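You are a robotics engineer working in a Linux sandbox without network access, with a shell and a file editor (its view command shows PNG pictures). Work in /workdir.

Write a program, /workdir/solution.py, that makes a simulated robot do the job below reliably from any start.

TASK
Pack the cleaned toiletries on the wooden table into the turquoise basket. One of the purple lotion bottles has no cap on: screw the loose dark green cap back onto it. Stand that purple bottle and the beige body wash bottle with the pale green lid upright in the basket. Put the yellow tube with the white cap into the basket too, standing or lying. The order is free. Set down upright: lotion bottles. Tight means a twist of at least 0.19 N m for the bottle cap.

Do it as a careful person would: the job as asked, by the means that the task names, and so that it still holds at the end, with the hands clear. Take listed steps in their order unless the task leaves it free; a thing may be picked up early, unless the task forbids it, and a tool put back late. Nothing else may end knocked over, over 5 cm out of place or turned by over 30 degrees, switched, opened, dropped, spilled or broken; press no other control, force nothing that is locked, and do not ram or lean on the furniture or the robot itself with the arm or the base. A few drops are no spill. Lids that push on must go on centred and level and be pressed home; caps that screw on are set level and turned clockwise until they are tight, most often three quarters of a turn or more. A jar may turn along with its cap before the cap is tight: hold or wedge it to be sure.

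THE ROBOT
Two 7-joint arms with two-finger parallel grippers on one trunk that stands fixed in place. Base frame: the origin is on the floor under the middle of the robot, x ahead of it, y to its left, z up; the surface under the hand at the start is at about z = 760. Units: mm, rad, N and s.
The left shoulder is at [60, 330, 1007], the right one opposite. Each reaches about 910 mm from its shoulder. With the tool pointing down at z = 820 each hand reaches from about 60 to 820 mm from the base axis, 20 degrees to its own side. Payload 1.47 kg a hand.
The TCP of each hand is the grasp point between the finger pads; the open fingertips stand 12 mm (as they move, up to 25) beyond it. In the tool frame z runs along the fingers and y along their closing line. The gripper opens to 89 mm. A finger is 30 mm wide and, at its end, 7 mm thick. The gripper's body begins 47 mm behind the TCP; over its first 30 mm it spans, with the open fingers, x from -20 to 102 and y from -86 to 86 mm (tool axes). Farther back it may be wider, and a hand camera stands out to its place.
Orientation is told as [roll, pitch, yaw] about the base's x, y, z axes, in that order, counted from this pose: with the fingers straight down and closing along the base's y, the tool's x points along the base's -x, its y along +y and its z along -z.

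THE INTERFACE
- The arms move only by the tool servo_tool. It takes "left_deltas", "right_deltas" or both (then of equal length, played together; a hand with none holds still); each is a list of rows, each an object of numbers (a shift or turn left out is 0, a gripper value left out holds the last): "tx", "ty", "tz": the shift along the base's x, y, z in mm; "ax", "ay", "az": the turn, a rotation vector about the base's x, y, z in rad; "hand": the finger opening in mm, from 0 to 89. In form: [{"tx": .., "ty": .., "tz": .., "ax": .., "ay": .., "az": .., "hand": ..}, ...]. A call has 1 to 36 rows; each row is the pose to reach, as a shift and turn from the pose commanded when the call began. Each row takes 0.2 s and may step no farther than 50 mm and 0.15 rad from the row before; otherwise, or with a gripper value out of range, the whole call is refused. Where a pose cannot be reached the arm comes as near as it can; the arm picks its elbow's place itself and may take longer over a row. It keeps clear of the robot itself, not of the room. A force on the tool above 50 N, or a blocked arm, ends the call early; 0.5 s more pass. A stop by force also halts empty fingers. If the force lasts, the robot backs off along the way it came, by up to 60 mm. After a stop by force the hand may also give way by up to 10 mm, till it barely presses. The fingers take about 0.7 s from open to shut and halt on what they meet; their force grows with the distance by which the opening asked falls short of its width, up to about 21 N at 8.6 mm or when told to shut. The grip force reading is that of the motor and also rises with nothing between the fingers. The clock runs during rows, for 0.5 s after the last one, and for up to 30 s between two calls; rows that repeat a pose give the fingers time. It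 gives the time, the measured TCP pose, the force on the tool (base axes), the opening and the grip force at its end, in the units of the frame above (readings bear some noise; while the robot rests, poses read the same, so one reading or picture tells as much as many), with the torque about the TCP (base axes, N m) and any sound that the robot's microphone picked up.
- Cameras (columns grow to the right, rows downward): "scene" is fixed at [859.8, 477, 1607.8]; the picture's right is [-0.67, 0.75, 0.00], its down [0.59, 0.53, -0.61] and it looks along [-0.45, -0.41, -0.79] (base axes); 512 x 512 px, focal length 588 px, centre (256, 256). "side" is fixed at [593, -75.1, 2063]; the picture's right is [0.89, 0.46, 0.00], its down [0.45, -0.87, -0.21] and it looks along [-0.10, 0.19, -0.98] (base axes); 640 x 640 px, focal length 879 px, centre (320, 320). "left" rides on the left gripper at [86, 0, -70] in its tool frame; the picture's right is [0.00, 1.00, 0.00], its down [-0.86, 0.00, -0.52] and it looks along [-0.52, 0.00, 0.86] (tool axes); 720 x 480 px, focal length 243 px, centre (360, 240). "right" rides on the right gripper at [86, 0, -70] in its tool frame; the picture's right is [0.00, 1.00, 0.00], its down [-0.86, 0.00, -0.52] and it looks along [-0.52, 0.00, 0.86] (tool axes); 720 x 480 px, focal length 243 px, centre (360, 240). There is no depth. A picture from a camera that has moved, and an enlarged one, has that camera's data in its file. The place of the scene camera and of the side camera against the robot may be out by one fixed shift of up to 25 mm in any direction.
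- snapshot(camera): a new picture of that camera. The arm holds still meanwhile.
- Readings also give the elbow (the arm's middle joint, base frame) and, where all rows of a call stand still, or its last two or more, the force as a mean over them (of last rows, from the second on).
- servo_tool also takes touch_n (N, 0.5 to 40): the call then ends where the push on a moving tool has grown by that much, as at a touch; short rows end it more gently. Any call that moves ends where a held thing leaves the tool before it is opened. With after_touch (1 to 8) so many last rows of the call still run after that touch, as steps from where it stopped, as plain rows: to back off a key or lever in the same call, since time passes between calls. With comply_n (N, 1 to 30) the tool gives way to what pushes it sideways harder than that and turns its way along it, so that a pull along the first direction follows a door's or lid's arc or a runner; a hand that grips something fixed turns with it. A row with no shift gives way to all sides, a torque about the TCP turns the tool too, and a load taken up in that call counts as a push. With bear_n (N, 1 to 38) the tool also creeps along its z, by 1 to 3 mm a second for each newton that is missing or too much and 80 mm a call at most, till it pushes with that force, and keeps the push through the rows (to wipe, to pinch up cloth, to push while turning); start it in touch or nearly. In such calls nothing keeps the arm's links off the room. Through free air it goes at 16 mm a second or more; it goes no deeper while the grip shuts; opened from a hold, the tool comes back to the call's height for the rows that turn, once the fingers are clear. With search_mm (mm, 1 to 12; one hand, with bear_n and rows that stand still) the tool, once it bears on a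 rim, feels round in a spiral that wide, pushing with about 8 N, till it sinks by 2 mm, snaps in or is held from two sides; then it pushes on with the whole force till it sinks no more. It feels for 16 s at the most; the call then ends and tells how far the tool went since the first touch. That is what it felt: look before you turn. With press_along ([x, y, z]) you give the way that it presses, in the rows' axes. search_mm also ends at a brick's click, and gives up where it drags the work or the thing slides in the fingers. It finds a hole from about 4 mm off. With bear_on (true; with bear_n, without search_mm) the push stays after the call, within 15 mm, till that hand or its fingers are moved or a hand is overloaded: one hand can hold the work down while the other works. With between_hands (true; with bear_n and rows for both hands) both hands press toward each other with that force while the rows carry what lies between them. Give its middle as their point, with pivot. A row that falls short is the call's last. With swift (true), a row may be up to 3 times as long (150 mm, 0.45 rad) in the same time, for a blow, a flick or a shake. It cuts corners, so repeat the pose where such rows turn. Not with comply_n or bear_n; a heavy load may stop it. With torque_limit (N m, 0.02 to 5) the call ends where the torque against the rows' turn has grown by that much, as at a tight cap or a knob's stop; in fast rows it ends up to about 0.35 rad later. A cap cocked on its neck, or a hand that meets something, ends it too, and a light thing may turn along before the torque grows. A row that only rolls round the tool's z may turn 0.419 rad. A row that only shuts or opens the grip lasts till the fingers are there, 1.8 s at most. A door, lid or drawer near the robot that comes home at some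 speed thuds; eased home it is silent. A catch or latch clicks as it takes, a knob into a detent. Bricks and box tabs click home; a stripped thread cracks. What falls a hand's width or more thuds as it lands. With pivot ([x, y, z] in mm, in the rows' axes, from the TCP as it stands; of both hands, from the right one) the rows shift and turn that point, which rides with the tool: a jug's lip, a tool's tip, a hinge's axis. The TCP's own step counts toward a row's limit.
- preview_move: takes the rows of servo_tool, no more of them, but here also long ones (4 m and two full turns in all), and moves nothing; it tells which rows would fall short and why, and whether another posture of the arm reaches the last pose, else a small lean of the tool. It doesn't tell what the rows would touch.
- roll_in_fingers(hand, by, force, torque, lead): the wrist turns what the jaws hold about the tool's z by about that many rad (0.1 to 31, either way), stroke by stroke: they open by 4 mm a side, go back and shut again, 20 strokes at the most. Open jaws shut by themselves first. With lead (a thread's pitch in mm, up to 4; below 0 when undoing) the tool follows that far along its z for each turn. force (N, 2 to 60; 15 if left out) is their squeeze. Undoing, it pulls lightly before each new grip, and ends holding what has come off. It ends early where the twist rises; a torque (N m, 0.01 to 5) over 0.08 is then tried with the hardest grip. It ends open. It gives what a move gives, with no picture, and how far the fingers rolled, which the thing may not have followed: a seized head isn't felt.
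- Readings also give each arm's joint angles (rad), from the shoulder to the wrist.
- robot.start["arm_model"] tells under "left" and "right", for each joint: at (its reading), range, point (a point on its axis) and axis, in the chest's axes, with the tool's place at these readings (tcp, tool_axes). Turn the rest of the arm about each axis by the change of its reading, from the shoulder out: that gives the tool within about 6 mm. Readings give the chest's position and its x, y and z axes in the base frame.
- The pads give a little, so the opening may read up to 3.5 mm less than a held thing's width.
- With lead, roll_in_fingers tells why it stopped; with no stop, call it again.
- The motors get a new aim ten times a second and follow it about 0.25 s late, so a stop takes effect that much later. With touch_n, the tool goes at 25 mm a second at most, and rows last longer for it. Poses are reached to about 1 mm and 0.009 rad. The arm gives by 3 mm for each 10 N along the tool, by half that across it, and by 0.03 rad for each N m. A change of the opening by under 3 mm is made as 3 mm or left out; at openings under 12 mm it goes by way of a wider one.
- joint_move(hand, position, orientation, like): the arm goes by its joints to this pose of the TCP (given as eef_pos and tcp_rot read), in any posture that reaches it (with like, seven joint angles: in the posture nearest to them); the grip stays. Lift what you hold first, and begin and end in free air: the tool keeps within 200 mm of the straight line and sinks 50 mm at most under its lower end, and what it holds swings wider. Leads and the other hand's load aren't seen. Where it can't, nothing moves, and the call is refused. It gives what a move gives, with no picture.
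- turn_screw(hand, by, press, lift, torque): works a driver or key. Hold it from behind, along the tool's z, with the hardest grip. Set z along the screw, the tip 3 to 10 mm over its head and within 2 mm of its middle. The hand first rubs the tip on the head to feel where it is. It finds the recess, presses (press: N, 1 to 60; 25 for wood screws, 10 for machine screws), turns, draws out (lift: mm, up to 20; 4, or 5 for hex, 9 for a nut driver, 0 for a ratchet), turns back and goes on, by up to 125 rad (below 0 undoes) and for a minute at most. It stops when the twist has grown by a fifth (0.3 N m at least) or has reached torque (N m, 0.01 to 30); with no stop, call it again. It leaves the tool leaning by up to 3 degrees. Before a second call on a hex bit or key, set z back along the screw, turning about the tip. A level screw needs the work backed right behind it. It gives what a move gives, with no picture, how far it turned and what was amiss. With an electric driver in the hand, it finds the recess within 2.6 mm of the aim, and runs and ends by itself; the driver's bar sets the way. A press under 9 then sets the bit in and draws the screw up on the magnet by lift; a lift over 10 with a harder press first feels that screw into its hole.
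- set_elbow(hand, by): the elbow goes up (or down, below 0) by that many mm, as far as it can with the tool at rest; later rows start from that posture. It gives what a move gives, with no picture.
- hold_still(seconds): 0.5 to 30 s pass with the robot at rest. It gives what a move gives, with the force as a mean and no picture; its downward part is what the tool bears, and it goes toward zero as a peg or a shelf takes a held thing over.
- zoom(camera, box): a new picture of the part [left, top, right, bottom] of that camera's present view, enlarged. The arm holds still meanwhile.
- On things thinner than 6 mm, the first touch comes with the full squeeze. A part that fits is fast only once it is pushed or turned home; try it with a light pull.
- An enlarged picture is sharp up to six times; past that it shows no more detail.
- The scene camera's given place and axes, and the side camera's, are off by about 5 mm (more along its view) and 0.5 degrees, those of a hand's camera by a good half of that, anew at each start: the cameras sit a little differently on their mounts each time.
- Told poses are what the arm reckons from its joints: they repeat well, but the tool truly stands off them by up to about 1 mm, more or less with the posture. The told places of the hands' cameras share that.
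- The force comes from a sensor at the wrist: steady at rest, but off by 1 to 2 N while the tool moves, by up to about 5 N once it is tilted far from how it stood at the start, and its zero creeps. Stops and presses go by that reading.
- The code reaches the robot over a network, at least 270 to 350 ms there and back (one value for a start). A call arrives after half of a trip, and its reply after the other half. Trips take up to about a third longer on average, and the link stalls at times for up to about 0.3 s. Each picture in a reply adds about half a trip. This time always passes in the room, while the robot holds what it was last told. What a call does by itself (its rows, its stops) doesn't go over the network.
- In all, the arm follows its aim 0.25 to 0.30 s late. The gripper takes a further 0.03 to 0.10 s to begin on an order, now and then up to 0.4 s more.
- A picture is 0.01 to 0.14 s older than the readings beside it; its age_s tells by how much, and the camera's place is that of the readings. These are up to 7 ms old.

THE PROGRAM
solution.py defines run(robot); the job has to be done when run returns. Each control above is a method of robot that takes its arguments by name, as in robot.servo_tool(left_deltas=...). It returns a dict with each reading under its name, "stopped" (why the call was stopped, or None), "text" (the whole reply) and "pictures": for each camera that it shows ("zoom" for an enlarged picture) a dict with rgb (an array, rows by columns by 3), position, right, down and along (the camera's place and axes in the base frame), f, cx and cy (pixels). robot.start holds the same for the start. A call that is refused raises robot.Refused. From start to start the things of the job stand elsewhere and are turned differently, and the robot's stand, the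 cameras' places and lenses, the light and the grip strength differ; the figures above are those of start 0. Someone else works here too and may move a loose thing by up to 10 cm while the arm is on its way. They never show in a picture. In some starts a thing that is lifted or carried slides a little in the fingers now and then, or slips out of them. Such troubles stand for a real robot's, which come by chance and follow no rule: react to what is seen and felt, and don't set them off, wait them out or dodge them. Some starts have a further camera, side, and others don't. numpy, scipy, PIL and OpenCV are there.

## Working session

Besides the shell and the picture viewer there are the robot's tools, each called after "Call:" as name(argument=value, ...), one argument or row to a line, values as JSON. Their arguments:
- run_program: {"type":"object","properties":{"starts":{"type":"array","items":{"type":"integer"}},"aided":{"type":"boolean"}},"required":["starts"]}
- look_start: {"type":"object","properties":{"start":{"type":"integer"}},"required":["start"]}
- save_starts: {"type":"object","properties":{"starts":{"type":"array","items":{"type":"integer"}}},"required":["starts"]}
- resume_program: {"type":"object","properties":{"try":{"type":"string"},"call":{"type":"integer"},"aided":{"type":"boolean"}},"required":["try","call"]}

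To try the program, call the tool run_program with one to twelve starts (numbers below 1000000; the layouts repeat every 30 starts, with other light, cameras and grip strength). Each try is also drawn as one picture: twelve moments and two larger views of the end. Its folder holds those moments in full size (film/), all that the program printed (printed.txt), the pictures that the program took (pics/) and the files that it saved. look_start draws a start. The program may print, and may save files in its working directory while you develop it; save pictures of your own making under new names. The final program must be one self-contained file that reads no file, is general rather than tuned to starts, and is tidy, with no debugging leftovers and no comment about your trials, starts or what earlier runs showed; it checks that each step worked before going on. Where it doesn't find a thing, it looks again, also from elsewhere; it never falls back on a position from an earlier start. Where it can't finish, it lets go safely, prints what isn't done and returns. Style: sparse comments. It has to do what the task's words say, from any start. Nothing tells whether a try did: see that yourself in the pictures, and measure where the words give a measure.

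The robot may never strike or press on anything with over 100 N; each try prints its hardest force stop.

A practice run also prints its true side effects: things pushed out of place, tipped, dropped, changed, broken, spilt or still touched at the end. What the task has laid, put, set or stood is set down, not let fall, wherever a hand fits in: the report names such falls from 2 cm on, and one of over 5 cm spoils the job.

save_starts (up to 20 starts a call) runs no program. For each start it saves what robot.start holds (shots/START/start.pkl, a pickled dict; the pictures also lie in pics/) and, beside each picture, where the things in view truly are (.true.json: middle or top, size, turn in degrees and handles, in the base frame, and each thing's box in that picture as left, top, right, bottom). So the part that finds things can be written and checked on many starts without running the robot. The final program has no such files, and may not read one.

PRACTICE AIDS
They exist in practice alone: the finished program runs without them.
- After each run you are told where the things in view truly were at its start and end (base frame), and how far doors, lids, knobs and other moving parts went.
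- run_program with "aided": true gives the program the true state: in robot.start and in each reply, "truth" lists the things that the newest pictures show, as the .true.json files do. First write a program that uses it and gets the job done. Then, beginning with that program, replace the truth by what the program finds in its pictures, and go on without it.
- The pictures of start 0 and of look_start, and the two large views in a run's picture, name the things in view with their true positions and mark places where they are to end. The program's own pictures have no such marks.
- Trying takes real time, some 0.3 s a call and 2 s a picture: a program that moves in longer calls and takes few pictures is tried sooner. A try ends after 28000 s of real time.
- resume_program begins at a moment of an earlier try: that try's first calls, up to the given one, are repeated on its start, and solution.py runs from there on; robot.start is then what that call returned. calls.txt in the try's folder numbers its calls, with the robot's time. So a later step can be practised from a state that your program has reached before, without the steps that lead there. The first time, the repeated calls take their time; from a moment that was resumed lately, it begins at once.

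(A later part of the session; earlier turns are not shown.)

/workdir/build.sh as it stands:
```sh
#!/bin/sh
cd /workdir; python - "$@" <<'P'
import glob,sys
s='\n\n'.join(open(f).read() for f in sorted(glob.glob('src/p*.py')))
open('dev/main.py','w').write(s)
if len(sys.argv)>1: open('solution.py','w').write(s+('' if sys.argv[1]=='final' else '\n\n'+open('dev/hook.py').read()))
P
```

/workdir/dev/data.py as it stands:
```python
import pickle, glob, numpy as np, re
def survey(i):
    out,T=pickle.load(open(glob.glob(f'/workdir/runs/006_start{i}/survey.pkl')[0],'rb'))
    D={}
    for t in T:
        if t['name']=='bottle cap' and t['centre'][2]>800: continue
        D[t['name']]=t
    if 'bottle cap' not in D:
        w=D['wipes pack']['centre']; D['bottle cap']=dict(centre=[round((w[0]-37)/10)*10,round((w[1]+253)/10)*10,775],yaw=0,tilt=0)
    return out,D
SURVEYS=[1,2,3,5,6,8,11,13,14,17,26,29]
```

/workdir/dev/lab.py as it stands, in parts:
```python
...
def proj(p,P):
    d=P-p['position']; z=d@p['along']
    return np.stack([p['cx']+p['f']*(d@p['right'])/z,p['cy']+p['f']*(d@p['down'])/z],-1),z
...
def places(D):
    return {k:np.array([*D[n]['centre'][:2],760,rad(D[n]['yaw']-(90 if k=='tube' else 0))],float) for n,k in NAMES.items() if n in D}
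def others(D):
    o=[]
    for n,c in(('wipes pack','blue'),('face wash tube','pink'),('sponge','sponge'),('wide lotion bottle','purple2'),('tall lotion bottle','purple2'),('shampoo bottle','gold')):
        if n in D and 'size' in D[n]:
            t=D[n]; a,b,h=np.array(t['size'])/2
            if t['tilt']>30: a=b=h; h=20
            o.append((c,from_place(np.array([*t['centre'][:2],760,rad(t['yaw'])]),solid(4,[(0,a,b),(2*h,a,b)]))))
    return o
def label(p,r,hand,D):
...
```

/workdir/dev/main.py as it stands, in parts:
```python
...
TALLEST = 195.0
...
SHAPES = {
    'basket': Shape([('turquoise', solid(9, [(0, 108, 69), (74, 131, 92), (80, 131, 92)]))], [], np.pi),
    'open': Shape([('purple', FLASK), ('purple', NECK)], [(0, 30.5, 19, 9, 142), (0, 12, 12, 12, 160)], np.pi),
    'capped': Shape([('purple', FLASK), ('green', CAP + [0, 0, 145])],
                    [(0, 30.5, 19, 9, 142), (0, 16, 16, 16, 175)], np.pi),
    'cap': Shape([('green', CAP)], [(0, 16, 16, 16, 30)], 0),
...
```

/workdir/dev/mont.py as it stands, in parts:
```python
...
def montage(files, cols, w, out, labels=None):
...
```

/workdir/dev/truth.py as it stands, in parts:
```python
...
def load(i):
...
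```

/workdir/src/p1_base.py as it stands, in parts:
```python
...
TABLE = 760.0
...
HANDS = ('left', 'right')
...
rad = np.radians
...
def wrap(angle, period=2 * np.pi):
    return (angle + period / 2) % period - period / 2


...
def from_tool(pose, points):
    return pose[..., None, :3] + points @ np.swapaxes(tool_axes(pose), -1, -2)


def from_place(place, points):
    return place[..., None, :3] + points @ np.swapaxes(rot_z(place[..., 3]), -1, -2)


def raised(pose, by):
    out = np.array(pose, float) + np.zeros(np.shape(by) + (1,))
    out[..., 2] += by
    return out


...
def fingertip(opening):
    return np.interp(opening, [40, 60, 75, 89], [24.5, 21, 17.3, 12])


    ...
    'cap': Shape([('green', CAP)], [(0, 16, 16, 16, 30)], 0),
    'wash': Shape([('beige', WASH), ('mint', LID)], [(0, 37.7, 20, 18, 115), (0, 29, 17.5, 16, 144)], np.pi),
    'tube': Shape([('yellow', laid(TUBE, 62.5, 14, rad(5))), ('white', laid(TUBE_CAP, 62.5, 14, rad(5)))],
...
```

View /workdir/view/a.png

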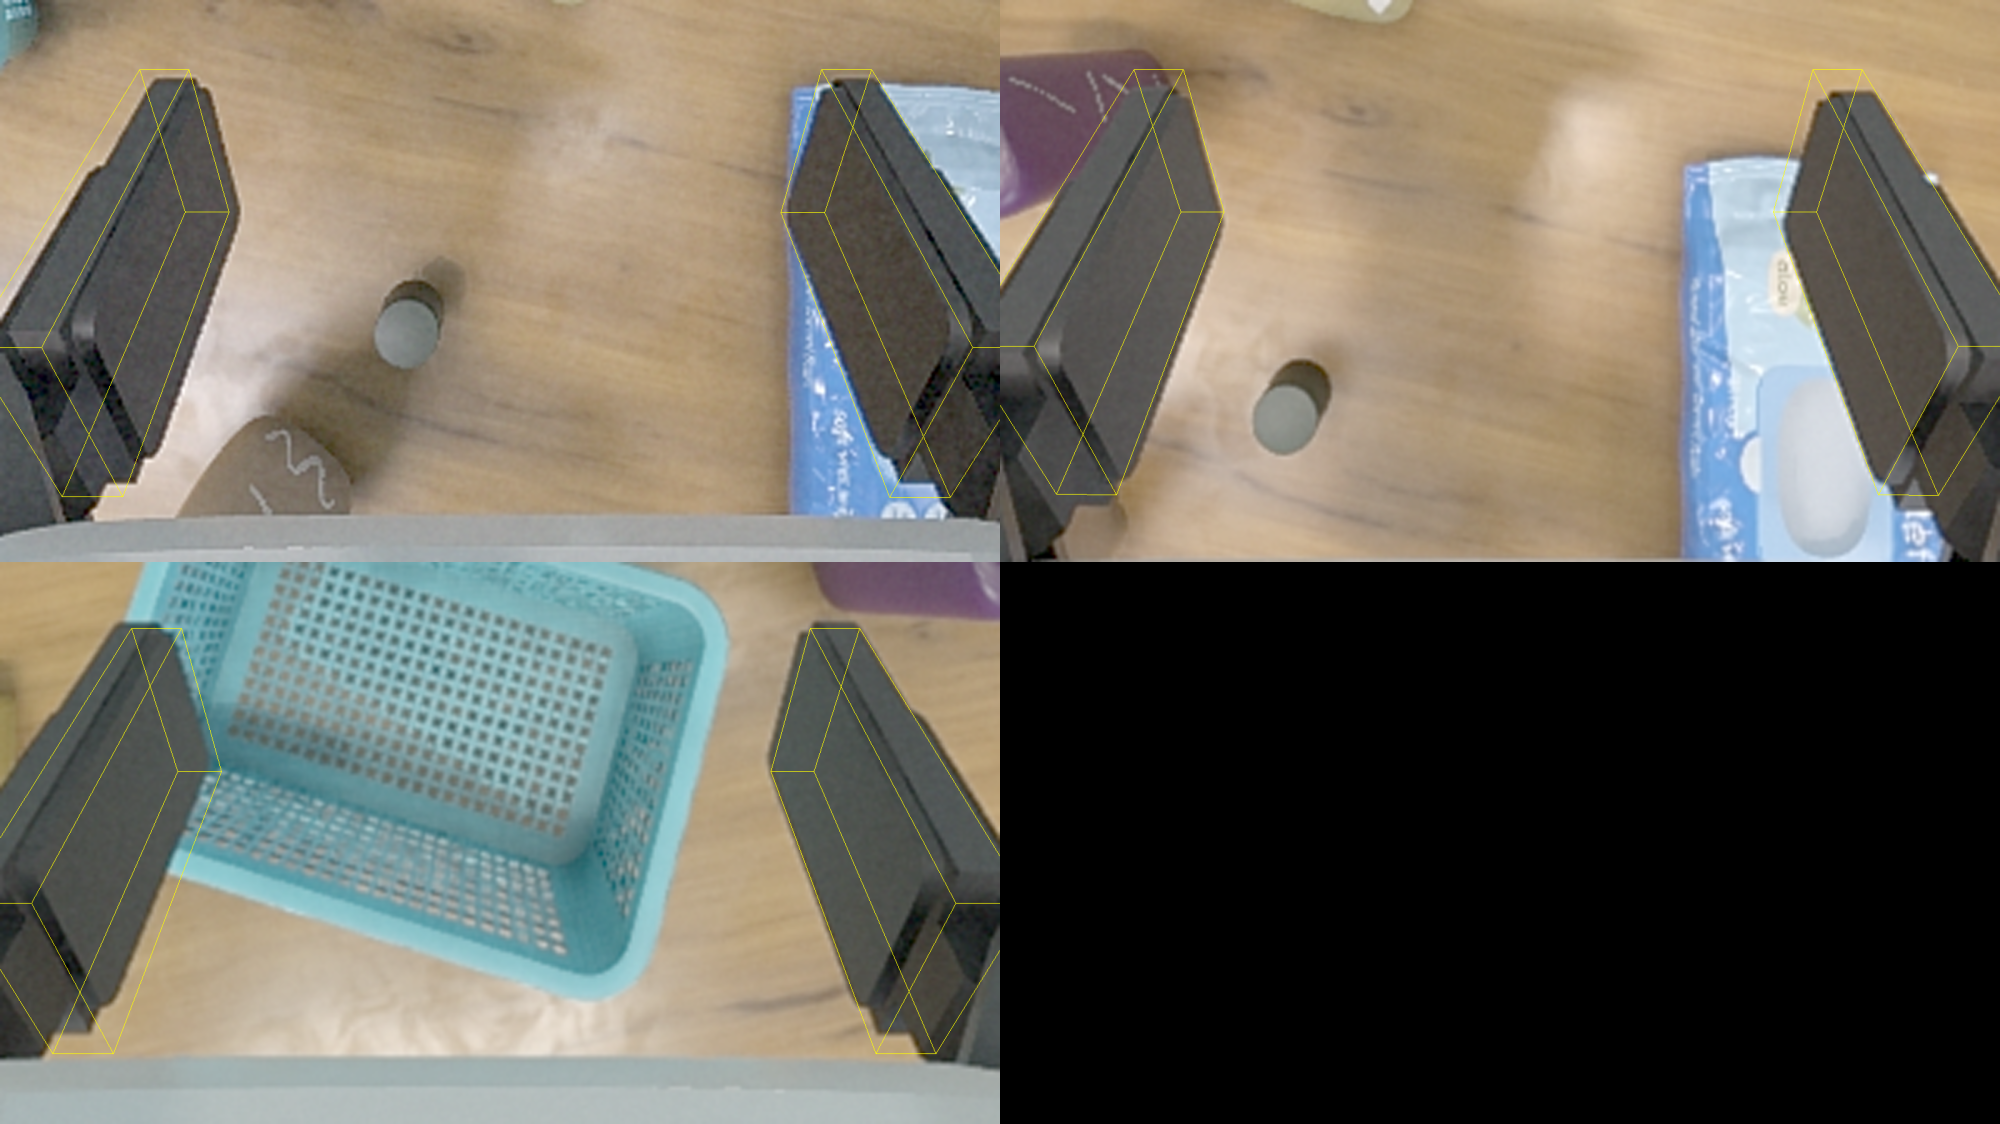

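```bash
cd /workdir; cat > dev/fitcol.py <<'E'
import pickle, numpy as np
S=pickle.load(open('/tmp/S.pkl','rb'))
S['purple']=np.r_[S['purple'],S['purple2'][S['purple2'][:,0]>0][:6000]]
def logn(x,m,C):
    d=x-m; return -.5*np.einsum('ni,ij,nj->n',d,np.linalg.inv(C),d)-.5*np.log(np.linalg.det(2*np.pi*C))
def em(x,init,bg,floor=(.012,.015,.04)):
    M=[np.array(m,float) for m in init]; C=[np.diag([.05,.08,.2])**2 for m in M]; w=np.ones(len(M)+len(bg)+1)/(len(M)+len(bg)+1)
    B=[np.exp(logn(x,m,c)) for m,c in bg]+[np.full(len(x),.25)]
    for it in range(40):
        P=np.array([np.exp(logn(x,m,c)) for m,c in zip(M,C)]+B)*w[:,None]; P/=P.sum(0); w=P.mean(1); w[-1]=max(w[-1],.05)
        for k in range(len(M)):
            M[k]=P[k]@x/P[k].sum(); d=x-M[k]; C[k]=(d*P[k][:,None]).T@d/P[k].sum()+np.diag(floor)**2
    return [(w[k]/w[:len(M)].sum(),M[k],C[k]) for k in range(len(M))]
G={}
G['wood']=em(S['wood'][::4],[(0,0,0),(-.04,.15,.25),(-.03,.08,-.3)],[])
bg=[(m,c) for _,m,c in G['wood']]
G['white']=em(S['white'],[(-.29,.5,.5)],bg+[(np.array([-.2,.1,.2]),np.diag([.02,.1,.2])**2)])
G['yellow']=em(S['yellow'],[(-.2,.05,.15),(-.23,.3,.45)],bg[:1]+[G['white'][0][1:]])
G['purple']=em(S['purple'],[(.33,1.15,-.8),(.05,.85,-.5),(.25,.75,-1)],bg[:1])
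G['turquoise']=em(S['turquoise'],[(-1,.62,.1),(-.65,.56,-.1)],bg[:1])
G['green']=em(S['green'],[(-.42,.42,-.35),(-.33,.3,-1)],bg[:1])
G['mint']=em(S['mint'],[(-.37,.36,.4),(-.37,.34,-.1)],bg[:1])
G['beige']=em(S['beige'],[(-.12,.31,-.1)],bg[:1])
G['other']=em(S['gold'][S['gold'][:,1]<-.2],[(-.12,-.4,-.1)],bg[:1])+em(S['gold'][(S['gold'][:,0]>.04)],[(.07,.1,-.3)],bg[:1])+em(S['pink'][S['pink'][:,1]>.2],[(.05,.38,0)],bg)
for n,g in G.items():
    for w,m,C in g:
        sd=np.sqrt(np.diag(C)); r=C/np.outer(sd,sd)
        print("    ('%s', %.2f, (%.2f, %.2f, %.2f), (%.3f, %.3f, %.2f), (%.2f, %.2f, %.2f)),"%(n,w,*m,*sd,r[0,1],r[0,2],r[1,2]))
E
python dev/fitcol.py
```

```text
    ('wood', 0.83, (0.00, -0.01, -0.01), (0.022, 0.055, 0.12), (-0.55, -0.07, 0.16)),
    ('wood', 0.12, (-0.06, 0.19, 0.19), (0.044, 0.099, 0.19), (-0.89, -0.63, 0.61)),
    ('wood', 0.05, (-0.04, 0.05, -0.31), (0.038, 0.081, 0.16), (-0.56, 0.25, 0.07)),
    ('white', 1.00, (-0.29, 0.49, 0.53), (0.024, 0.041, 0.20), (-0.50, -0.16, 0.32)),
    ('yellow', 0.53, (-0.20, 0.08, 0.15), (0.019, 0.058, 0.16), (-0.35, -0.11, 0.53)),
    ('yellow', 0.47, (-0.24, 0.32, 0.47), (0.026, 0.112, 0.22), (-0.82, -0.66, 0.83)),
    ('purple', 0.55, (0.35, 1.18, -0.81), (0.056, 0.098, 0.15), (0.47, -0.25, 0.42)),
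    ('purple', 0.21, (0.08, 1.00, -0.55), (0.112, 0.149, 0.27), (0.85, -0.57, -0.52)),
    ('purple', 0.25, (0.22, 0.82, -0.84), (0.105, 0.234, 0.27), (0.76, -0.71, -0.46)),
    ('turquoise', 0.44, (-1.04, 0.63, 0.15), (0.107, 0.030, 0.26), (-0.49, 0.68, -0.35)),
    ('turquoise', 0.56, (-0.76, 0.58, -0.04), (0.168, 0.051, 0.26), (-0.57, 0.39, 0.19)),
    ('green', 0.66, (-0.40, 0.41, -0.41), (0.045, 0.034, 0.16), (0.53, 0.68, 0.60)),
    ('green', 0.34, (-0.29, 0.23, -1.06), (0.092, 0.111, 0.31), (-0.75, -0.40, 0.69)),
    ('mint', 0.70, (-0.37, 0.37, 0.38), (0.020, 0.026, 0.14), (0.00, 0.24, 0.25)),
    ('mint', 0.30, (-0.36, 0.33, -0.11), (0.032, 0.035, 0.18), (-0.45, -0.04, 0.36)),
    ('beige', 1.00, (-0.12, 0.31, -0.09), (0.037, 0.061, 0.24), (-0.75, -0.47, 0.61)),
    ('other', 1.00, (-0.11, -0.43, -0.19), (0.021, 0.080, 0.18), (-0.32, -0.36, 0.41)),
    ('other', 1.00, (0.06, 0.03, -0.49), (0.019, 0.056, 0.11), (-0.38, -0.14, 0.28)),
    ('other', 1.00, (0.02, 0.38, -0.01), (0.104, 0.080, 0.32), (-0.84, -0.86, 0.85)),
```

```bash
cd /workdir; cat > src/p2_vision.py <<'E'
# ---------------------------------------------------------------- seeing

# Colours as (log R/G, log B/G, log brightness) less those of the table: share, mean, spread, correlations.
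COLOURS = [
    ('wood', 2.5, (0.00, -0.01, -0.01), (0.022, 0.055, 0.12), (-0.55, -0.07, 0.16)),
    ('wood', 0.8, (-0.06, 0.19, 0.19), (0.044, 0.099, 0.19), (-0.89, -0.63, 0.61)),
    ('wood', 0.4, (-0.03, 0.05, -0.35), (0.038, 0.081, 0.22), (-0.56, 0.25, 0.07)),
    ('white', 1.0, (-0.29, 0.49, 0.50), (0.026, 0.041, 0.24), (-0.50, -0.16, 0.32)),
    ('yellow', 0.5, (-0.20, 0.08, 0.10), (0.022, 0.060, 0.22), (-0.35, -0.11, 0.45)),
    ('yellow', 0.5, (-0.24, 0.32, 0.47), (0.026, 0.112, 0.22), (-0.82, -0.66, 0.83)),
    ('purple', 0.6, (0.35, 1.18, -0.81), (0.056, 0.098, 0.20), (0.47, -0.25, 0.42)),
    ('purple', 0.3, (0.08, 1.00, -0.55), (0.112, 0.149, 0.27), (0.85, -0.57, -0.52)),
    ('purple', 0.4, (0.22, 0.82, -0.95), (0.105, 0.234, 0.35), (0.76, -0.50, -0.30)),
    ('turquoise', 1.0, (-1.04, 0.63, 0.15), (0.107, 0.035, 0.26), (-0.49, 0.68, -0.35)),
    ('turquoise', 1.0, (-0.76, 0.58, -0.04), (0.168, 0.051, 0.26), (-0.57, 0.39, 0.19)),
    ('green', 0.5, (-0.40, 0.41, -0.41), (0.045, 0.034, 0.16), (0.53, 0.68, 0.60)),
    ('green', 0.4, (-0.29, 0.23, -1.06), (0.092, 0.111, 0.31), (-0.75, -0.40, 0.69)),
    ('green', 0.5, (-0.37, 0.37, 0.38), (0.022, 0.028, 0.16), (0.00, 0.24, 0.25)),
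    ('green', 0.3, (-0.36, 0.33, -0.11), (0.032, 0.035, 0.18), (-0.45, -0.04, 0.36)),
    ('beige', 0.6, (-0.12, 0.31, -0.12), (0.037, 0.061, 0.24), (-0.75, -0.47, 0.61)),
    ('other', 0.5, (-0.11, -0.43, -0.19), (0.021, 0.080, 0.18), (-0.32, -0.36, 0.41)),
    ('other', 0.3, (0.06, 0.03, -0.49), (0.019, 0.056, 0.11), (-0.38, -0.14, 0.28)),
    ('other', 0.5, (0.02, 0.38, -0.01), (0.104, 0.080, 0.32), (-0.84, -0.86, 0.85)),
]
WOOD_HUE = np.array([0.29, -0.55])
TONE_AXES = [np.linspace(-1.5, 0.7, 221), np.linspace(-0.8, 1.6, 121), np.linspace(-2.2, 1.2, 52)]


def colour_tables():
    """For each colour, the chance that a tone is of that colour."""
    tones = np.stack(np.meshgrid(*TONE_AXES, indexing='ij'), -1).reshape(-1, 3).astype(np.float32)
    density = {'other': 0.25}
    for name, share, mean, spread, (a, b, c) in COLOURS:
        cov = np.array([[1, a, b], [a, 1, c], [b, c, 1]]) * np.outer(spread, spread)
        d = tones - mean
        peak = share / np.sqrt(np.linalg.det(2 * np.pi * cov))
        density[name] = density.get(name, 0) + peak * np.exp(-0.5 * ((d @ np.linalg.inv(cov)) * d).sum(1))
    total = sum(density.values())
    return {name: (value / total).astype(np.float32) for name, value in density.items()}


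def box_corners(low, high):
    return np.stack(np.meshgrid(*zip(low, high)), -1).reshape(-1, 3).astype(float)


def swollen(points, by):
    return (points[:, None] + box_corners([-by] * 3, [by] * 3)).reshape(-1, 3)


class View:
    """A picture of a hand camera, sorted into colours, with the robot itself left out."""

    def __init__(self, picture, eye, tool):
        self.eye, self.tool = eye, tool
        self.told = np.array(picture['position'], float)
        self.axes = np.array([picture[key] for key in ('right', 'down', 'along')], float)
        self.focal, self.centre = picture['f'], np.array([picture['cx'], picture['cy']]) - 0.5
        logs = np.log(cv2.GaussianBlur(picture['rgb'].astype(np.float32), (0, 0), 0.8) + 4)
        tone = np.stack([logs[..., 0] - logs[..., 1], logs[..., 2] - logs[..., 1], logs.mean(-1)], -1)
        self.brightness = tone[..., 2].copy()
        self.usable = np.ones(tone.shape[:2], np.uint8)
        tone -= eye.wood_tone(self.sample(tone, table_grid(400, 900, -400, 500, 8)).reshape(-1, 3))
        cells = [np.clip(np.rint((tone[..., k] - axis[0]) / (axis[1] - axis[0])), 0, len(axis) - 1).astype(int)
                 for k, axis in enumerate(TONE_AXES)]
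        self.tone = np.ravel_multi_index(cells, [len(axis) for axis in TONE_AXES]).astype(np.int32)
        self.maps = {}

    def project(self, points):
        local = (points - self.told) @ self.axes.T - self.eye.offset
        return self.centre + self.focal * local[..., :2] / np.maximum(local[..., 2:], 1), local[..., 2]

    def sample(self, image, points):
        """The image's values where these points show; zero outside of it."""
        pixels, depth = self.project(points)
        pixels = np.where(depth[..., None] > 15, np.clip(pixels, -9, 9999), -9).astype(np.float32)
        return cv2.remap(image, pixels, None, cv2.INTER_LINEAR)

    def outline(self, points):
        pixels, depth = self.project(points)
        return cv2.convexHull(np.rint(pixels * 16).astype(np.int32))[:, 0] if depth.min() > 15 else None

    def paint(self, image, points, value):
        outline = self.outline(points)
        if outline is not None:
            cv2.fillConvexPoly(image, outline, value, shift=4)

    def hide_fingers(self, opening):
        tip, half = fingertip(opening), opening / 2
        pad = box_corners((-18, half - 3, tip - 44), (17, half + 12, tip + 2))
        link = box_corners((-16, half - 1, tip - 56), (12, half + 25, tip - 34))
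        knuckle = box_corners((-16, 40, -75), (14, 62 + 0.35 * opening, -58))
        body = box_corners((-25, 0, -60), (25, 54, -45))
        for part in (pad, np.r_[link, knuckle], body):
            for side in (1, -1):
                self.paint(self.usable, from_tool(self.tool, part * [1, side, 1]), 0)

    def chance(self, colour):
        return self.eye.tables[colour][self.tone] * self.usable

    def evidence(self, colour):
        """+1 where the colour shows, -1 on bare table, a little less than 0 on what may stand in front."""
        if colour not in self.maps:
            own = self.chance(colour) + (0.6 * self.chance('white') if colour == 'yellow' else 0)
            wood = self.chance('wood')
            self.maps[colour] = own - wood - 0.15 * (self.usable - own - wood)
        return self.maps[colour]

    def stencil(self, parts):
        """The window that holds these solids, and in it which of them each pixel shows (from 1)."""
        outlines = [self.outline(points) for points in parts]
        if any(outline is None for outline in outlines):
            return None
        every = np.concatenate(outlines) // 16
        low, high = np.maximum(every.min(0), 0), np.minimum(every.max(0) + 2, self.usable.shape[::-1])
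        if (high <= low).any():
            return None
        labels = np.zeros((high - low)[::-1], np.uint8)
        for k, outline in enumerate(outlines):
            cv2.fillConvexPoly(labels, outline - low * 16, k + 1, shift=4)
        area = cv2.contourArea(cv2.convexHull(np.concatenate(outlines))) / 256
        return np.s_[low[1]:high[1], low[0]:high[0]], labels, area


class Eye:
    """What is known of one hand camera: the table's tone in it, and its offset from the told place."""

    def __init__(self, tables):
        self.tables, self.offset, self.tones = tables, np.zeros(3), []

    def wood_tone(self, tones):
        tones = tones[(abs(tones[:, :2] - WOOD_HUE) < [0.15, 0.22]).all(1)]
        if len(tones) > 400 or not self.tones:
            self.tones.append(np.median(tones, 0) if len(tones) else [*WOOD_HUE, 4.4])
        return np.median(self.tones, 0).astype(np.float32)

    def calibrate(self, views, opening):
        """Finds the offset from where the edges of the open fingers show."""
        tip, half = fingertip(opening), opening / 2
        edges = [((15, 1.5, 0), (15, 5.5, 0), (0, 0, 1)), ((11, 0, 0), (-13, 0, 0), (0, -1, 0)),
                 ((-15, 0, -3), (-15, 0, -28), (0, -1, 0)), ((15, 7, -2), (15, 7, -12), (0, 1, 0))]
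        points = np.concatenate([np.linspace(a, b, 12) for a, b, _ in edges]) + [0, half, tip]
        outward = np.repeat([way for _, _, way in edges], 12, axis=0) * 0.9
        inside, outside = (np.stack([p, p * [1, -1, 1]]) for p in (points - outward, points + outward))

        def contrast(offset):
            self.offset = offset
            return sum(np.clip(view.sample(view.brightness, from_tool(view.tool, outside))
                               - view.sample(view.brightness, from_tool(view.tool, inside)), -1, 1).sum()
                       for view in views)

        coarse = np.stack(np.meshgrid(*[np.arange(-6, 7, 1.5)] * 3), -1).reshape(-1, 3)
        self.offset = climb(contrast, max(coarse, key=contrast), np.eye(3), 0.1)


def table_grid(x0, x1, y0, y1, step):
    x, y = np.meshgrid(np.arange(x0, x1, step), np.arange(y0, y1, step), indexing='ij')
    return np.stack([x, y, np.full(x.shape, TABLE)], -1)


def climb(score, start, steps, finest):
    """Pattern search for the highest score."""
    best, value, scale = np.array(start, float), score(start), 1.0
    for _ in range(80):
        before = value
        for step in steps:
            for trial in (best + scale * step, best - scale * step):
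                gained = score(trial)
                if gained > value:
                    best, value = trial, gained
                    break
        if value == before:
            scale /= 2
            if scale < finest:
                break
    return best


def overlap(views, shape, place):
    """How much the pictures speak for the shape at this place."""
    parts = [from_place(place, points) for _, points in shape.parts]
    total = 0.0
    for view in views:
        stencil = view.stencil(parts)
        if stencil:
            window, labels, _ = stencil
            for k, (colour, _) in enumerate(shape.parts):
                total += view.evidence(colour)[window].sum(where=labels == k + 1)
    return total


def refine(views, shape, place, step=6.0, finest=0.3):
    turn = step / abs(shape.parts[0][1][:, 0]).max()
    steps = np.array([[step, 0, 0, 0], [0, step, 0, 0], [0, 0, 0, turn]])[:3 if shape.period else 2]
    return climb(lambda trial: overlap(views, shape, trial), place, steps, finest / step)


def likeness(views, shape, place):
    """About 1 if the shape is there, 0 or less if it is not; and how many whole views that rests on."""
    parts = [from_place(place, points) for _, points in shape.parts]
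    halo = swollen(np.concatenate(parts), 8)
    total, weight, seen = np.zeros(len(parts)), np.zeros(len(parts)), 0.0
    for view in views:
        stencil = view.stencil([halo] + parts)
        if not stencil:
            continue
        window, labels, area = stencil
        usable = view.usable[window] > 0
        share = (usable & (labels > 0)).sum() / max(area, 1)
        around = usable & (labels == 1)
        seen += share
        for k, (colour, _) in enumerate(shape.parts):
            inside, evidence = usable & (labels == k + 2), view.evidence(colour)[window]
            if inside.sum() > 12 and around.any():
                total[k] += share * (evidence[inside].mean() - np.maximum(evidence[around], 0).mean())
                weight[k] += share
    return (total / np.maximum(weight, 0.3)).mean(), seen


def has_cap(views, place):
    above = raised(place[:3], np.arange(150, 186, 5))[None]
    green = sum(view.sample(view.chance('green'), above) for view in views)
    seen = sum(view.sample(view.usable.astype(np.float32), above) for view in views)
    return (green / np.maximum(seen, 1)).max() > 0.6


def search(views, shape, grid, spots=5):
    """The likeliest places of the shape on the grid, best first, each with its likeness."""
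    cell = grid[1, 0, 0] - grid[0, 0, 0]
    heat = 0
    for colour, points in shape.parts:
        level = raised(grid, points[:, 2].mean())
        votes = sum(view.sample(view.evidence(colour), level) for view in views)
        seen = sum(view.sample(view.usable.astype(np.float32), level) for view in views)
        heat = heat + ndimage.gaussian_filter(votes / (seen + 1), points[:, 1].max() / 2 / cell)
    peaks = np.argwhere(heat == ndimage.maximum_filter(heat, int(50 / cell)))
    found = []
    for i, j in sorted(peaks, key=lambda at: -heat[tuple(at)])[:spots]:
        turned = [np.r_[grid[i, j], yaw] for yaw in np.arange(0, shape.period + 0.01, rad(30) + 0.01)]
        turned.sort(key=lambda place: -overlap(views, shape, place))
        rough = [refine(views, shape, place, 12, 2.5) for place in turned[:3]]
        place = refine(views, shape, max(rough, key=lambda place: overlap(views, shape, place)), 2.4)
        found.append((likeness(views, shape, place)[0], place))
    return sorted(found, key=lambda item: -item[0])
E
sed -i "s/('mint', LID)/('green', LID)/" src/p1_base.py; ./build.sh
cat > dev/vt.py <<'E'
import sys,time; sys.path.insert(0,'/workdir/dev')
from data import *; from lab import *; from mont import *; from lib0 import Rof
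TAB=colour_tables()
def pose5(r,h):
    R=Rof(r[h+'_tcp_rot']); y=-R[:,1]; psi=np.arctan2(-y[0],y[1]); z=R[:,2]
    return np.r_[r[h+'_eef_pos'],psi,np.arctan2(z[0]*np.cos(psi)+z[1]*np.sin(psi),-z[2])]
def load(i,tags=('start','park','A','B'),cal=True):
    out,D=survey(i); eyes={h:Eye(TAB) for h in HANDS}; V=[]
    for tag,h,p,r in out:
        if tag not in tags: continue
        v=View(p,eyes[h],pose5(r,h)); v.tag=tag; v.hand=h; v.rgb=p['rgb']; v.r=r; V.append(v)
    for h in HANDS:
        if cal: eyes[h].calibrate([v for v in V if v.hand==h],88.8)
    for v in V: v.hide_fingers(v.r[v.hand+'_opening'])
    return V,places(D),D
PAL=dict(wood=(60,100,150),white=(255,255,255),yellow=(0,230,230),purple=(200,0,160),turquoise=(220,220,0),green=(0,200,0),beige=(160,160,255),other=(0,0,0))
def classes(v):
    im=sum(v.chance(k)[...,None]*np.array(c) for k,c in PAL.items()); im[v.usable==0]=v.rgb[v.usable==0]*.5+60
    return im.astype(np.uint8)
E
cat > /tmp/t.py <<'E'
import sys; sys.path.insert(0,'dev')
from vt import *
ims=[]
for i in (2,8,13):
    t=time.time(); V,P,D=load(i); print(time.time()-t,[np.round(v.eye.offset,1) for v in V[:2]])
    ims+=[classes(v) for v in V if (v.tag,v.hand) in(('A','left'),('A','right'),('B','right'))]
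montage(ims,3,660,'view/a.png')
E
rm -f view/a.png; python /tmp/t.py
```

```text
0.6965725421905518 [array([-1.9,  1.9,  0.8]), array([-0.9, -0.5,  1.8])]
0.6838207244873047 [array([-1. ,  1. ,  2.8]), array([-2.1, -4. ,  4.1])]
0.6891055107116699 [array([-0.9,  0.6, -2.2]), array([-2.1, -1.6, -1.8])]
```

View /workdir/view/a.png

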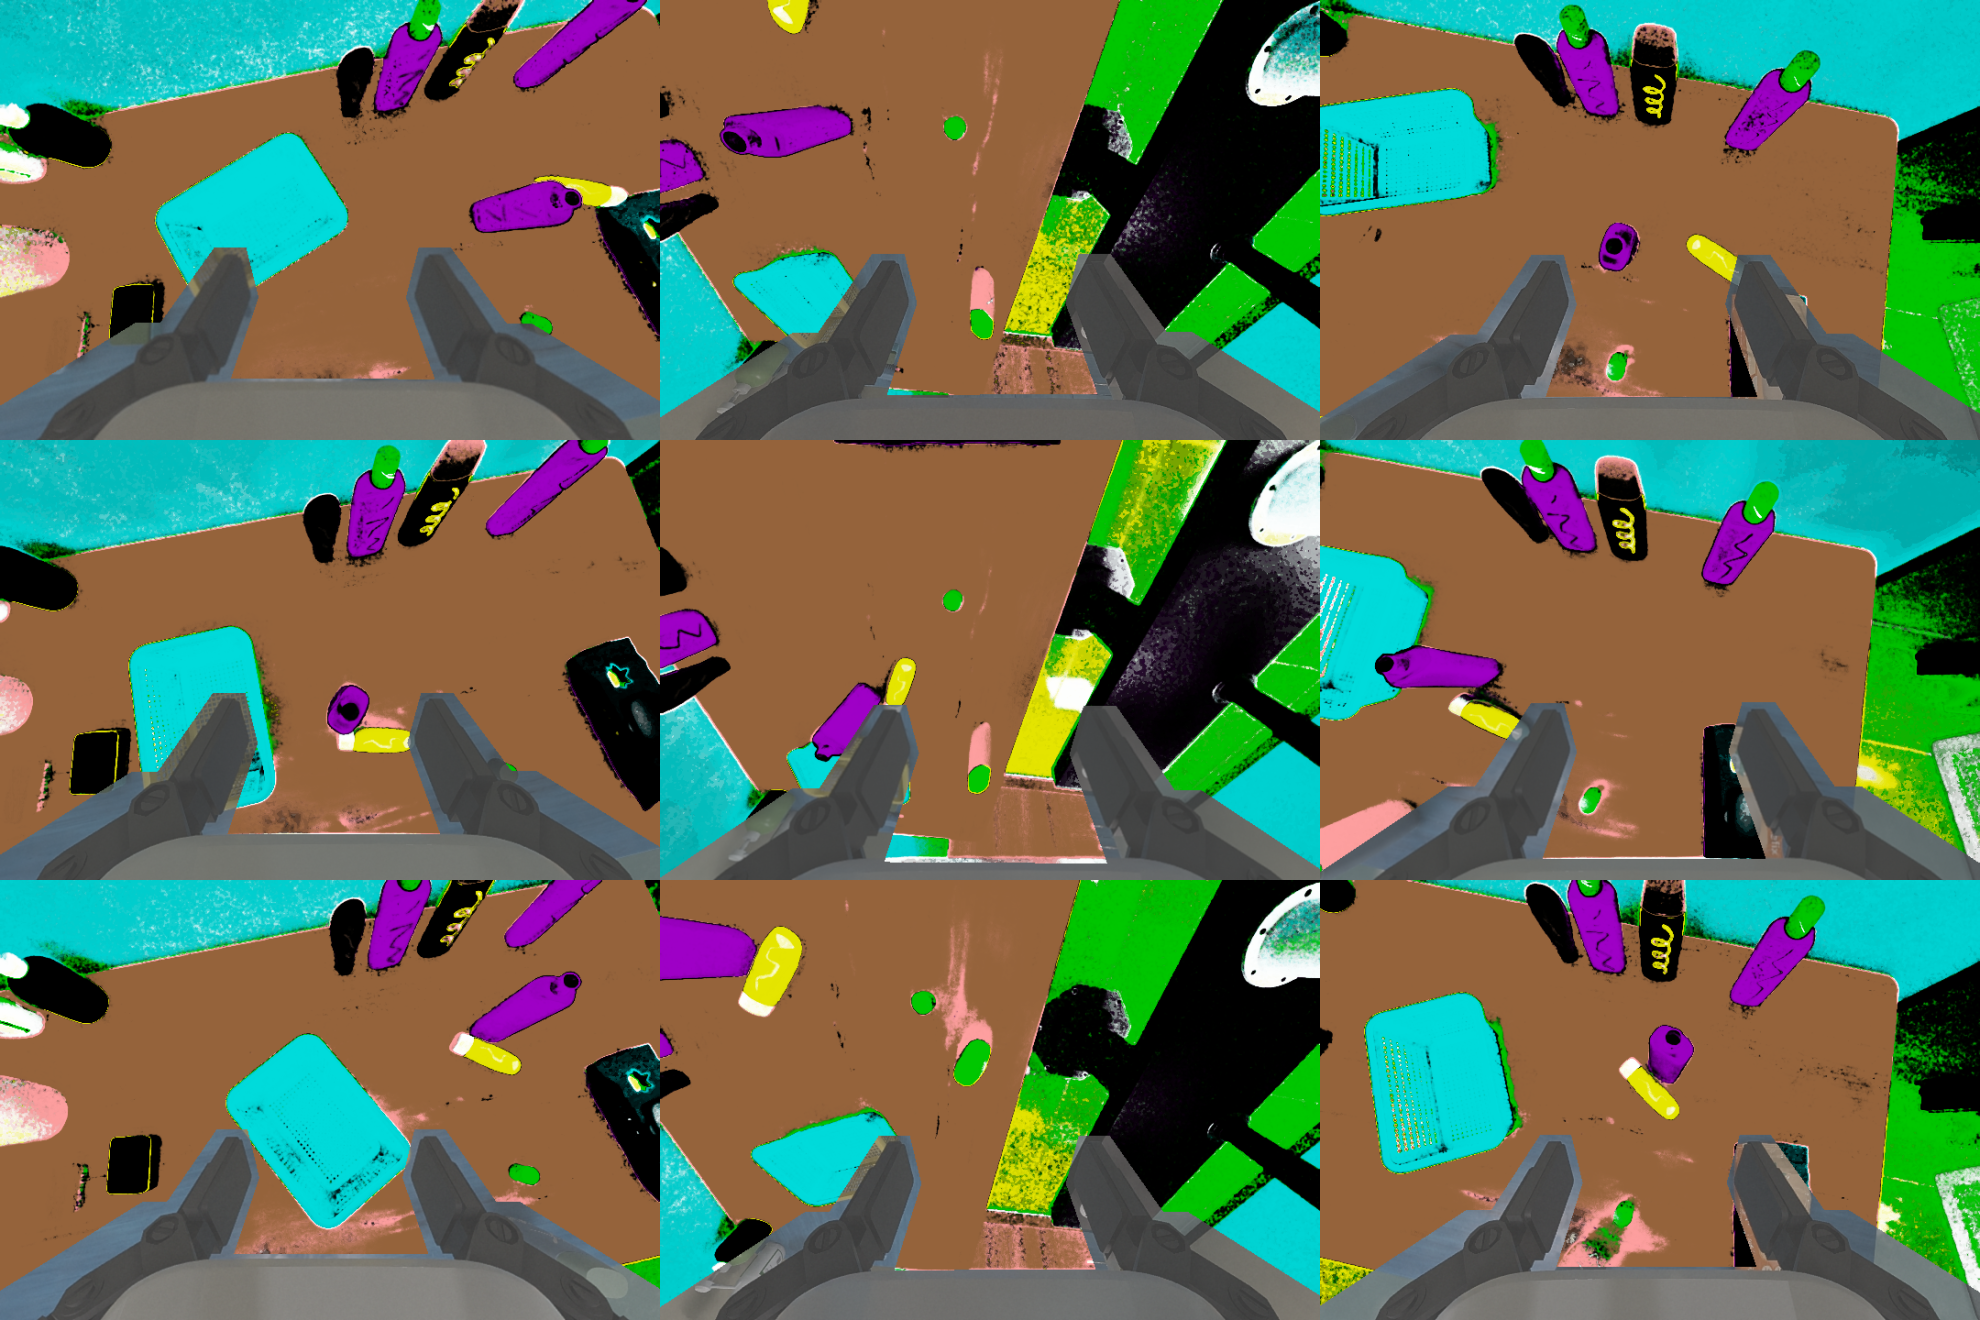

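```bash
cd /workdir; python - <<'E'
s=open('src/p2_vision.py').read()
s=s.replace('''def search(views, shape, grid, spots=5):
    """The likeliest places of the shape on the grid, best first, each with its likeness."""
    cell = grid[1, 0, 0] - grid[0, 0, 0]
    heat = 0
    for colour, points in shape.parts:
        level = raised(grid, points[:, 2].mean())''','''def search(views, shape, region, spots=5):
    """The likeliest places of the shape in a region of the grid, best first, each with its likeness."""
    heat = 0
    for colour, points in shape.parts:
        level = raised(GRID, points[:, 2].mean())''')
s=s.replace('''points[:, 1].max() / 2 / cell)
    peaks = np.argwhere(heat == ndimage.maximum_filter(heat, int(50 / cell)))''','''points[:, 1].max() / 2 / CELL)
    heat[~region] = -9
    peaks = np.argwhere(region & (heat == ndimage.maximum_filter(heat, 50 // CELL)))''')
s=s.replace("np.r_[grid[i, j], yaw]","np.r_[GRID[i, j], yaw]")
s=s.replace('''def table_grid(x0, x1, y0, y1, step):
    x, y = np.meshgrid(np.arange(x0, x1, step), np.arange(y0, y1, step), indexing='ij')
    return np.stack([x, y, np.full(x.shape, TABLE)], -1)


''','')
s=s.replace("table_grid(400, 900, -400, 500, 8)","GRID[70:180:2, 75:300:2]")
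s=s.replace('''WOOD_HUE =''','''CELL = 4
GRID = np.stack(np.meshgrid(np.arange(120.0, 1160, CELL), np.arange(-700.0, 800, CELL), TABLE, indexing='ij'), -1)[:, :, 0]
WOOD_HUE =''')
s=s.replace('''    ('other', 0.5, (0.02, 0.38''','''    ('other', 0.6, (-0.45, 0.60, 0.05), (0.050, 0.040, 0.35), (-0.60, 0.00, 0.00)),
    ('other', 0.5, (0.02, 0.38''')
s+='''

def table_top(views):
    """The cells of the grid that lie on the table."""
    wood = sum(view.sample(view.chance('wood'), GRID) for view in views)
    seen = sum(view.sample(view.usable.astype(np.float32), GRID) for view in views)
    labels, _ = ndimage.label(ndimage.binary_opening(wood > np.maximum(0.6 * seen, 0.8), iterations=3))
    largest = labels == np.bincount(labels[labels > 0], minlength=2).argmax()
    corners = cv2.boxPoints(cv2.minAreaRect(cv2.findNonZero(largest.astype(np.uint8))))
    return cv2.fillConvexPoly(np.zeros(labels.shape, np.uint8), np.rint(corners).astype(np.int32), 1) > 0


def clutter_heights(views, table, known):
    """How high unknown things may stand on each cell: up to where some view saw bare table past it."""
    levels = [0, 20, 35, 50, 65, 85]
    free, taken = np.zeros((len(levels),) + table.shape, bool), np.zeros(table.shape, bool)
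    for view in views:
        wood = view.chance('wood')
        strange = view.usable - wood
        for points in known:
            view.paint(strange, swollen(points, 5), 0)
        taken |= view.sample(strange, GRID) > 0.5
        for k, level in enumerate(levels):
            free[k] |= view.sample(wood, raised(GRID, level)) > 0.8
    taken = ndimage.binary_opening(taken & table & ~free[0], iterations=2)
    heights = np.where(free.any(0), np.take(levels, free.argmax(0)), TALLEST) * taken
    return ndimage.grey_closing(heights, 3)
'''
open('src/p2_vision.py','w').write(s)
E
./build.sh; cat > dev/acc.py <<'E'
import sys; sys.path.insert(0,'/workdir/dev')
from vt import *
ims=[];E=[]
for i in SURVEYS:
    t=time.time(); V,P,D=load(i,cal=len(sys.argv)<2); T=table_top(V); line=''; F={}
    for k in('basket','open','wash','tube','cap'):
        c=search(V,SHAPES[k],T)
        if k=='open': c=[x for x in c if not has_cap(V,x[1])]
        e=c[0][1]-P[k]; e[3]=np.degrees(wrap(e[3],SHAPES[k].period or 1e-9)); F[k]=c[0][1]; E.append(e)
        other=[x[0] for x in c if np.hypot(*(x[1]-c[0][1])[:2])>30]+[-9]
        line+='|%s %.2f/%.2f %4.1f %4.1f %4.1f'%(k[:2],c[0][0],other[0],e[0],e[1],e[3])
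    H=clutter_heights(V,T,[from_place(F[k],np.concatenate([p for _,p in SHAPES[k].parts])) for k in F])
    print(i,line,'%.1f'%(time.time()-t))
    im=cv2.applyColorMap((H*1.3).astype(np.uint8),cv2.COLORMAP_JET); im[H==0]=90; im[~T]=0; im=cv2.resize(im,None,fx=2,fy=2,interpolation=0)
    for c,Q in others(D)+[(k,from_place(F[k],np.concatenate([p for _,p in SHAPES[k].parts]))) for k in F]:
        cv2.polylines(im,[cv2.convexHull(((Q[:,1::-1]-GRID[0,0,1::-1])/2+.5).astype(np.int32))],True,(255,255,255))
    ims.append(im[::-1,::-1].copy())
E=np.array(E).reshape(-1,5,4); print('mean',np.round(E.mean(0)[:,[0,1,3]],1).tolist(),'rms',np.round(np.sqrt((E**2).mean(0))[:,[0,1,3]],1).tolist())
montage(ims,3,660,'view/a.png',SURVEYS)
E
rm -f view/a.png; python dev/acc.py nocal | tail -1;  python dev/acc.py
```

```text
mean [[0.8, 0.3, -0.2], [0.6, 0.0, 0.9], [0.2, -0.1, 1.2], [1.6, 0.1, -15.2], [-42.8, -34.1, -0.0]] rms [[1.4, 1.8, 0.7], [1.3, 1.1, 4.1], [1.8, 1.4, 4.5], [3.5, 1.5, 51.8], [102.6, 90.0, 0.0]]
1 |ba 0.85/0.05  0.4 -1.6 -0.4|op 0.59/0.00  0.0  0.0  6.6|wa 0.42/0.02  3.0 -1.0  1.2|tu 0.60/0.14  0.9 -0.6  0.1|ca 0.28/0.28 -206.1 -219.5 -0.0 4.0
2 |ba 0.88/0.11 -0.8 -0.7  0.4|op 0.55/0.00 -1.2  1.2  5.3|wa 0.57/-0.03 -0.2 -0.2 -2.9|tu 0.56/0.19 -1.0 -1.4 -0.4|ca 0.04/0.02 -260.0 -224.0  0.0 3.9
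3 |ba 0.82/0.00  2.1 -1.0 -0.7|op 0.56/0.00  1.0  1.3  0.7|wa 0.75/0.01  1.4  1.3 -2.7|tu 0.51/0.14  1.0  1.4 -179.5|ca 0.41/0.13 -0.6  0.0 -0.0 4.1
5 |ba 0.82/0.07  0.1 -1.8 -0.1|op 0.57/-9.00  0.1 -0.8 -7.7|wa 0.67/0.06  0.3 -0.7  1.1|tu 0.53/0.29 -2.5  1.0 -1.2|ca 0.41/0.16  1.4  1.2 -0.0 4.1
6 |ba 0.90/0.00 -0.8  0.0  0.0|op 0.51/0.00  0.6  0.6  1.9|wa 0.70/-0.01 -2.0 -0.2  6.5|tu 0.53/0.10  0.3  2.0  0.3|ca 0.46/0.20 -0.4  0.0 -0.0 4.1
8 |ba 0.81/-0.01  1.8 -0.5 -0.1|op 0.56/-9.00  0.3  0.0  3.6|wa 0.56/-0.01  1.3 -0.1  2.2|tu 0.63/0.17  1.3 -0.6  0.1|ca 0.45/0.21  0.0 -0.9 -0.0 4.1
11 |ba 0.86/0.07  2.2 -1.0 -0.6|op 0.59/-9.00  2.2 -0.2 -4.9|wa 0.64/-0.00  2.0  0.6 -3.4|tu 0.37/0.11  6.1 -0.2 -2.0|ca 0.50/0.08  2.3  0.0 -0.0 4.0
13 |ba 0.88/0.08 -0.7 -0.6 -1.0|op 0.54/0.00  2.3 -0.8  5.0|wa 0.73/0.03  0.8 -0.8 -0.3|tu 0.24/0.24 261.1 883.0 11.8|ca 0.53/0.10 -0.7 -0.8 -0.0 3.7
14 |ba 0.85/0.02 -0.4  0.8 -0.5|op 0.51/0.00 -0.2  0.0  0.9|wa 0.61/0.07  0.2  0.8 -3.7|tu 0.48/0.25 -2.4  1.8  0.9|ca 0.54/0.21 -9.4 -2.3  0.0 3.8
17 |ba 0.83/0.01  0.0 -1.0  0.6|op 0.58/0.00  2.2 -1.1  0.0|wa 0.58/0.08  1.4 -0.2  8.2|tu 0.41/0.26  1.8  2.6 -0.9|ca 0.46/0.07  0.3  0.3 -0.0 3.9
26 |ba 0.83/0.00 -1.2 -1.5  0.0|op 0.56/-0.16 -0.5  0.9  7.3|wa 0.70/0.11 -0.4  0.3 -1.3|tu 0.62/0.29 -0.8 -1.8 -0.6|ca 0.46/0.21  0.2  0.0 -0.0 4.0
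29 |ba 0.88/0.12 -1.0 -0.2  0.6|op 0.65/0.00 -1.0  0.8  7.3|wa 0.64/-0.03  1.0  0.0 -2.4|tu 0.53/0.25  1.4  0.8  0.2|ca 0.52/-0.03  0.9  0.3 -0.0 3.9
mean [[0.1, -0.8, -0.1], [0.5, 0.2, 2.2], [0.7, -0.0, 0.2], [22.3, 74.0, -14.3], [-39.3, -37.1, -0.0]] rms [[1.2, 1.0, 0.5], [1.3, 0.8, 5.0], [1.4, 0.6, 3.7], [75.4, 254.9, 51.9], [95.8, 90.5, 0.0]]
```

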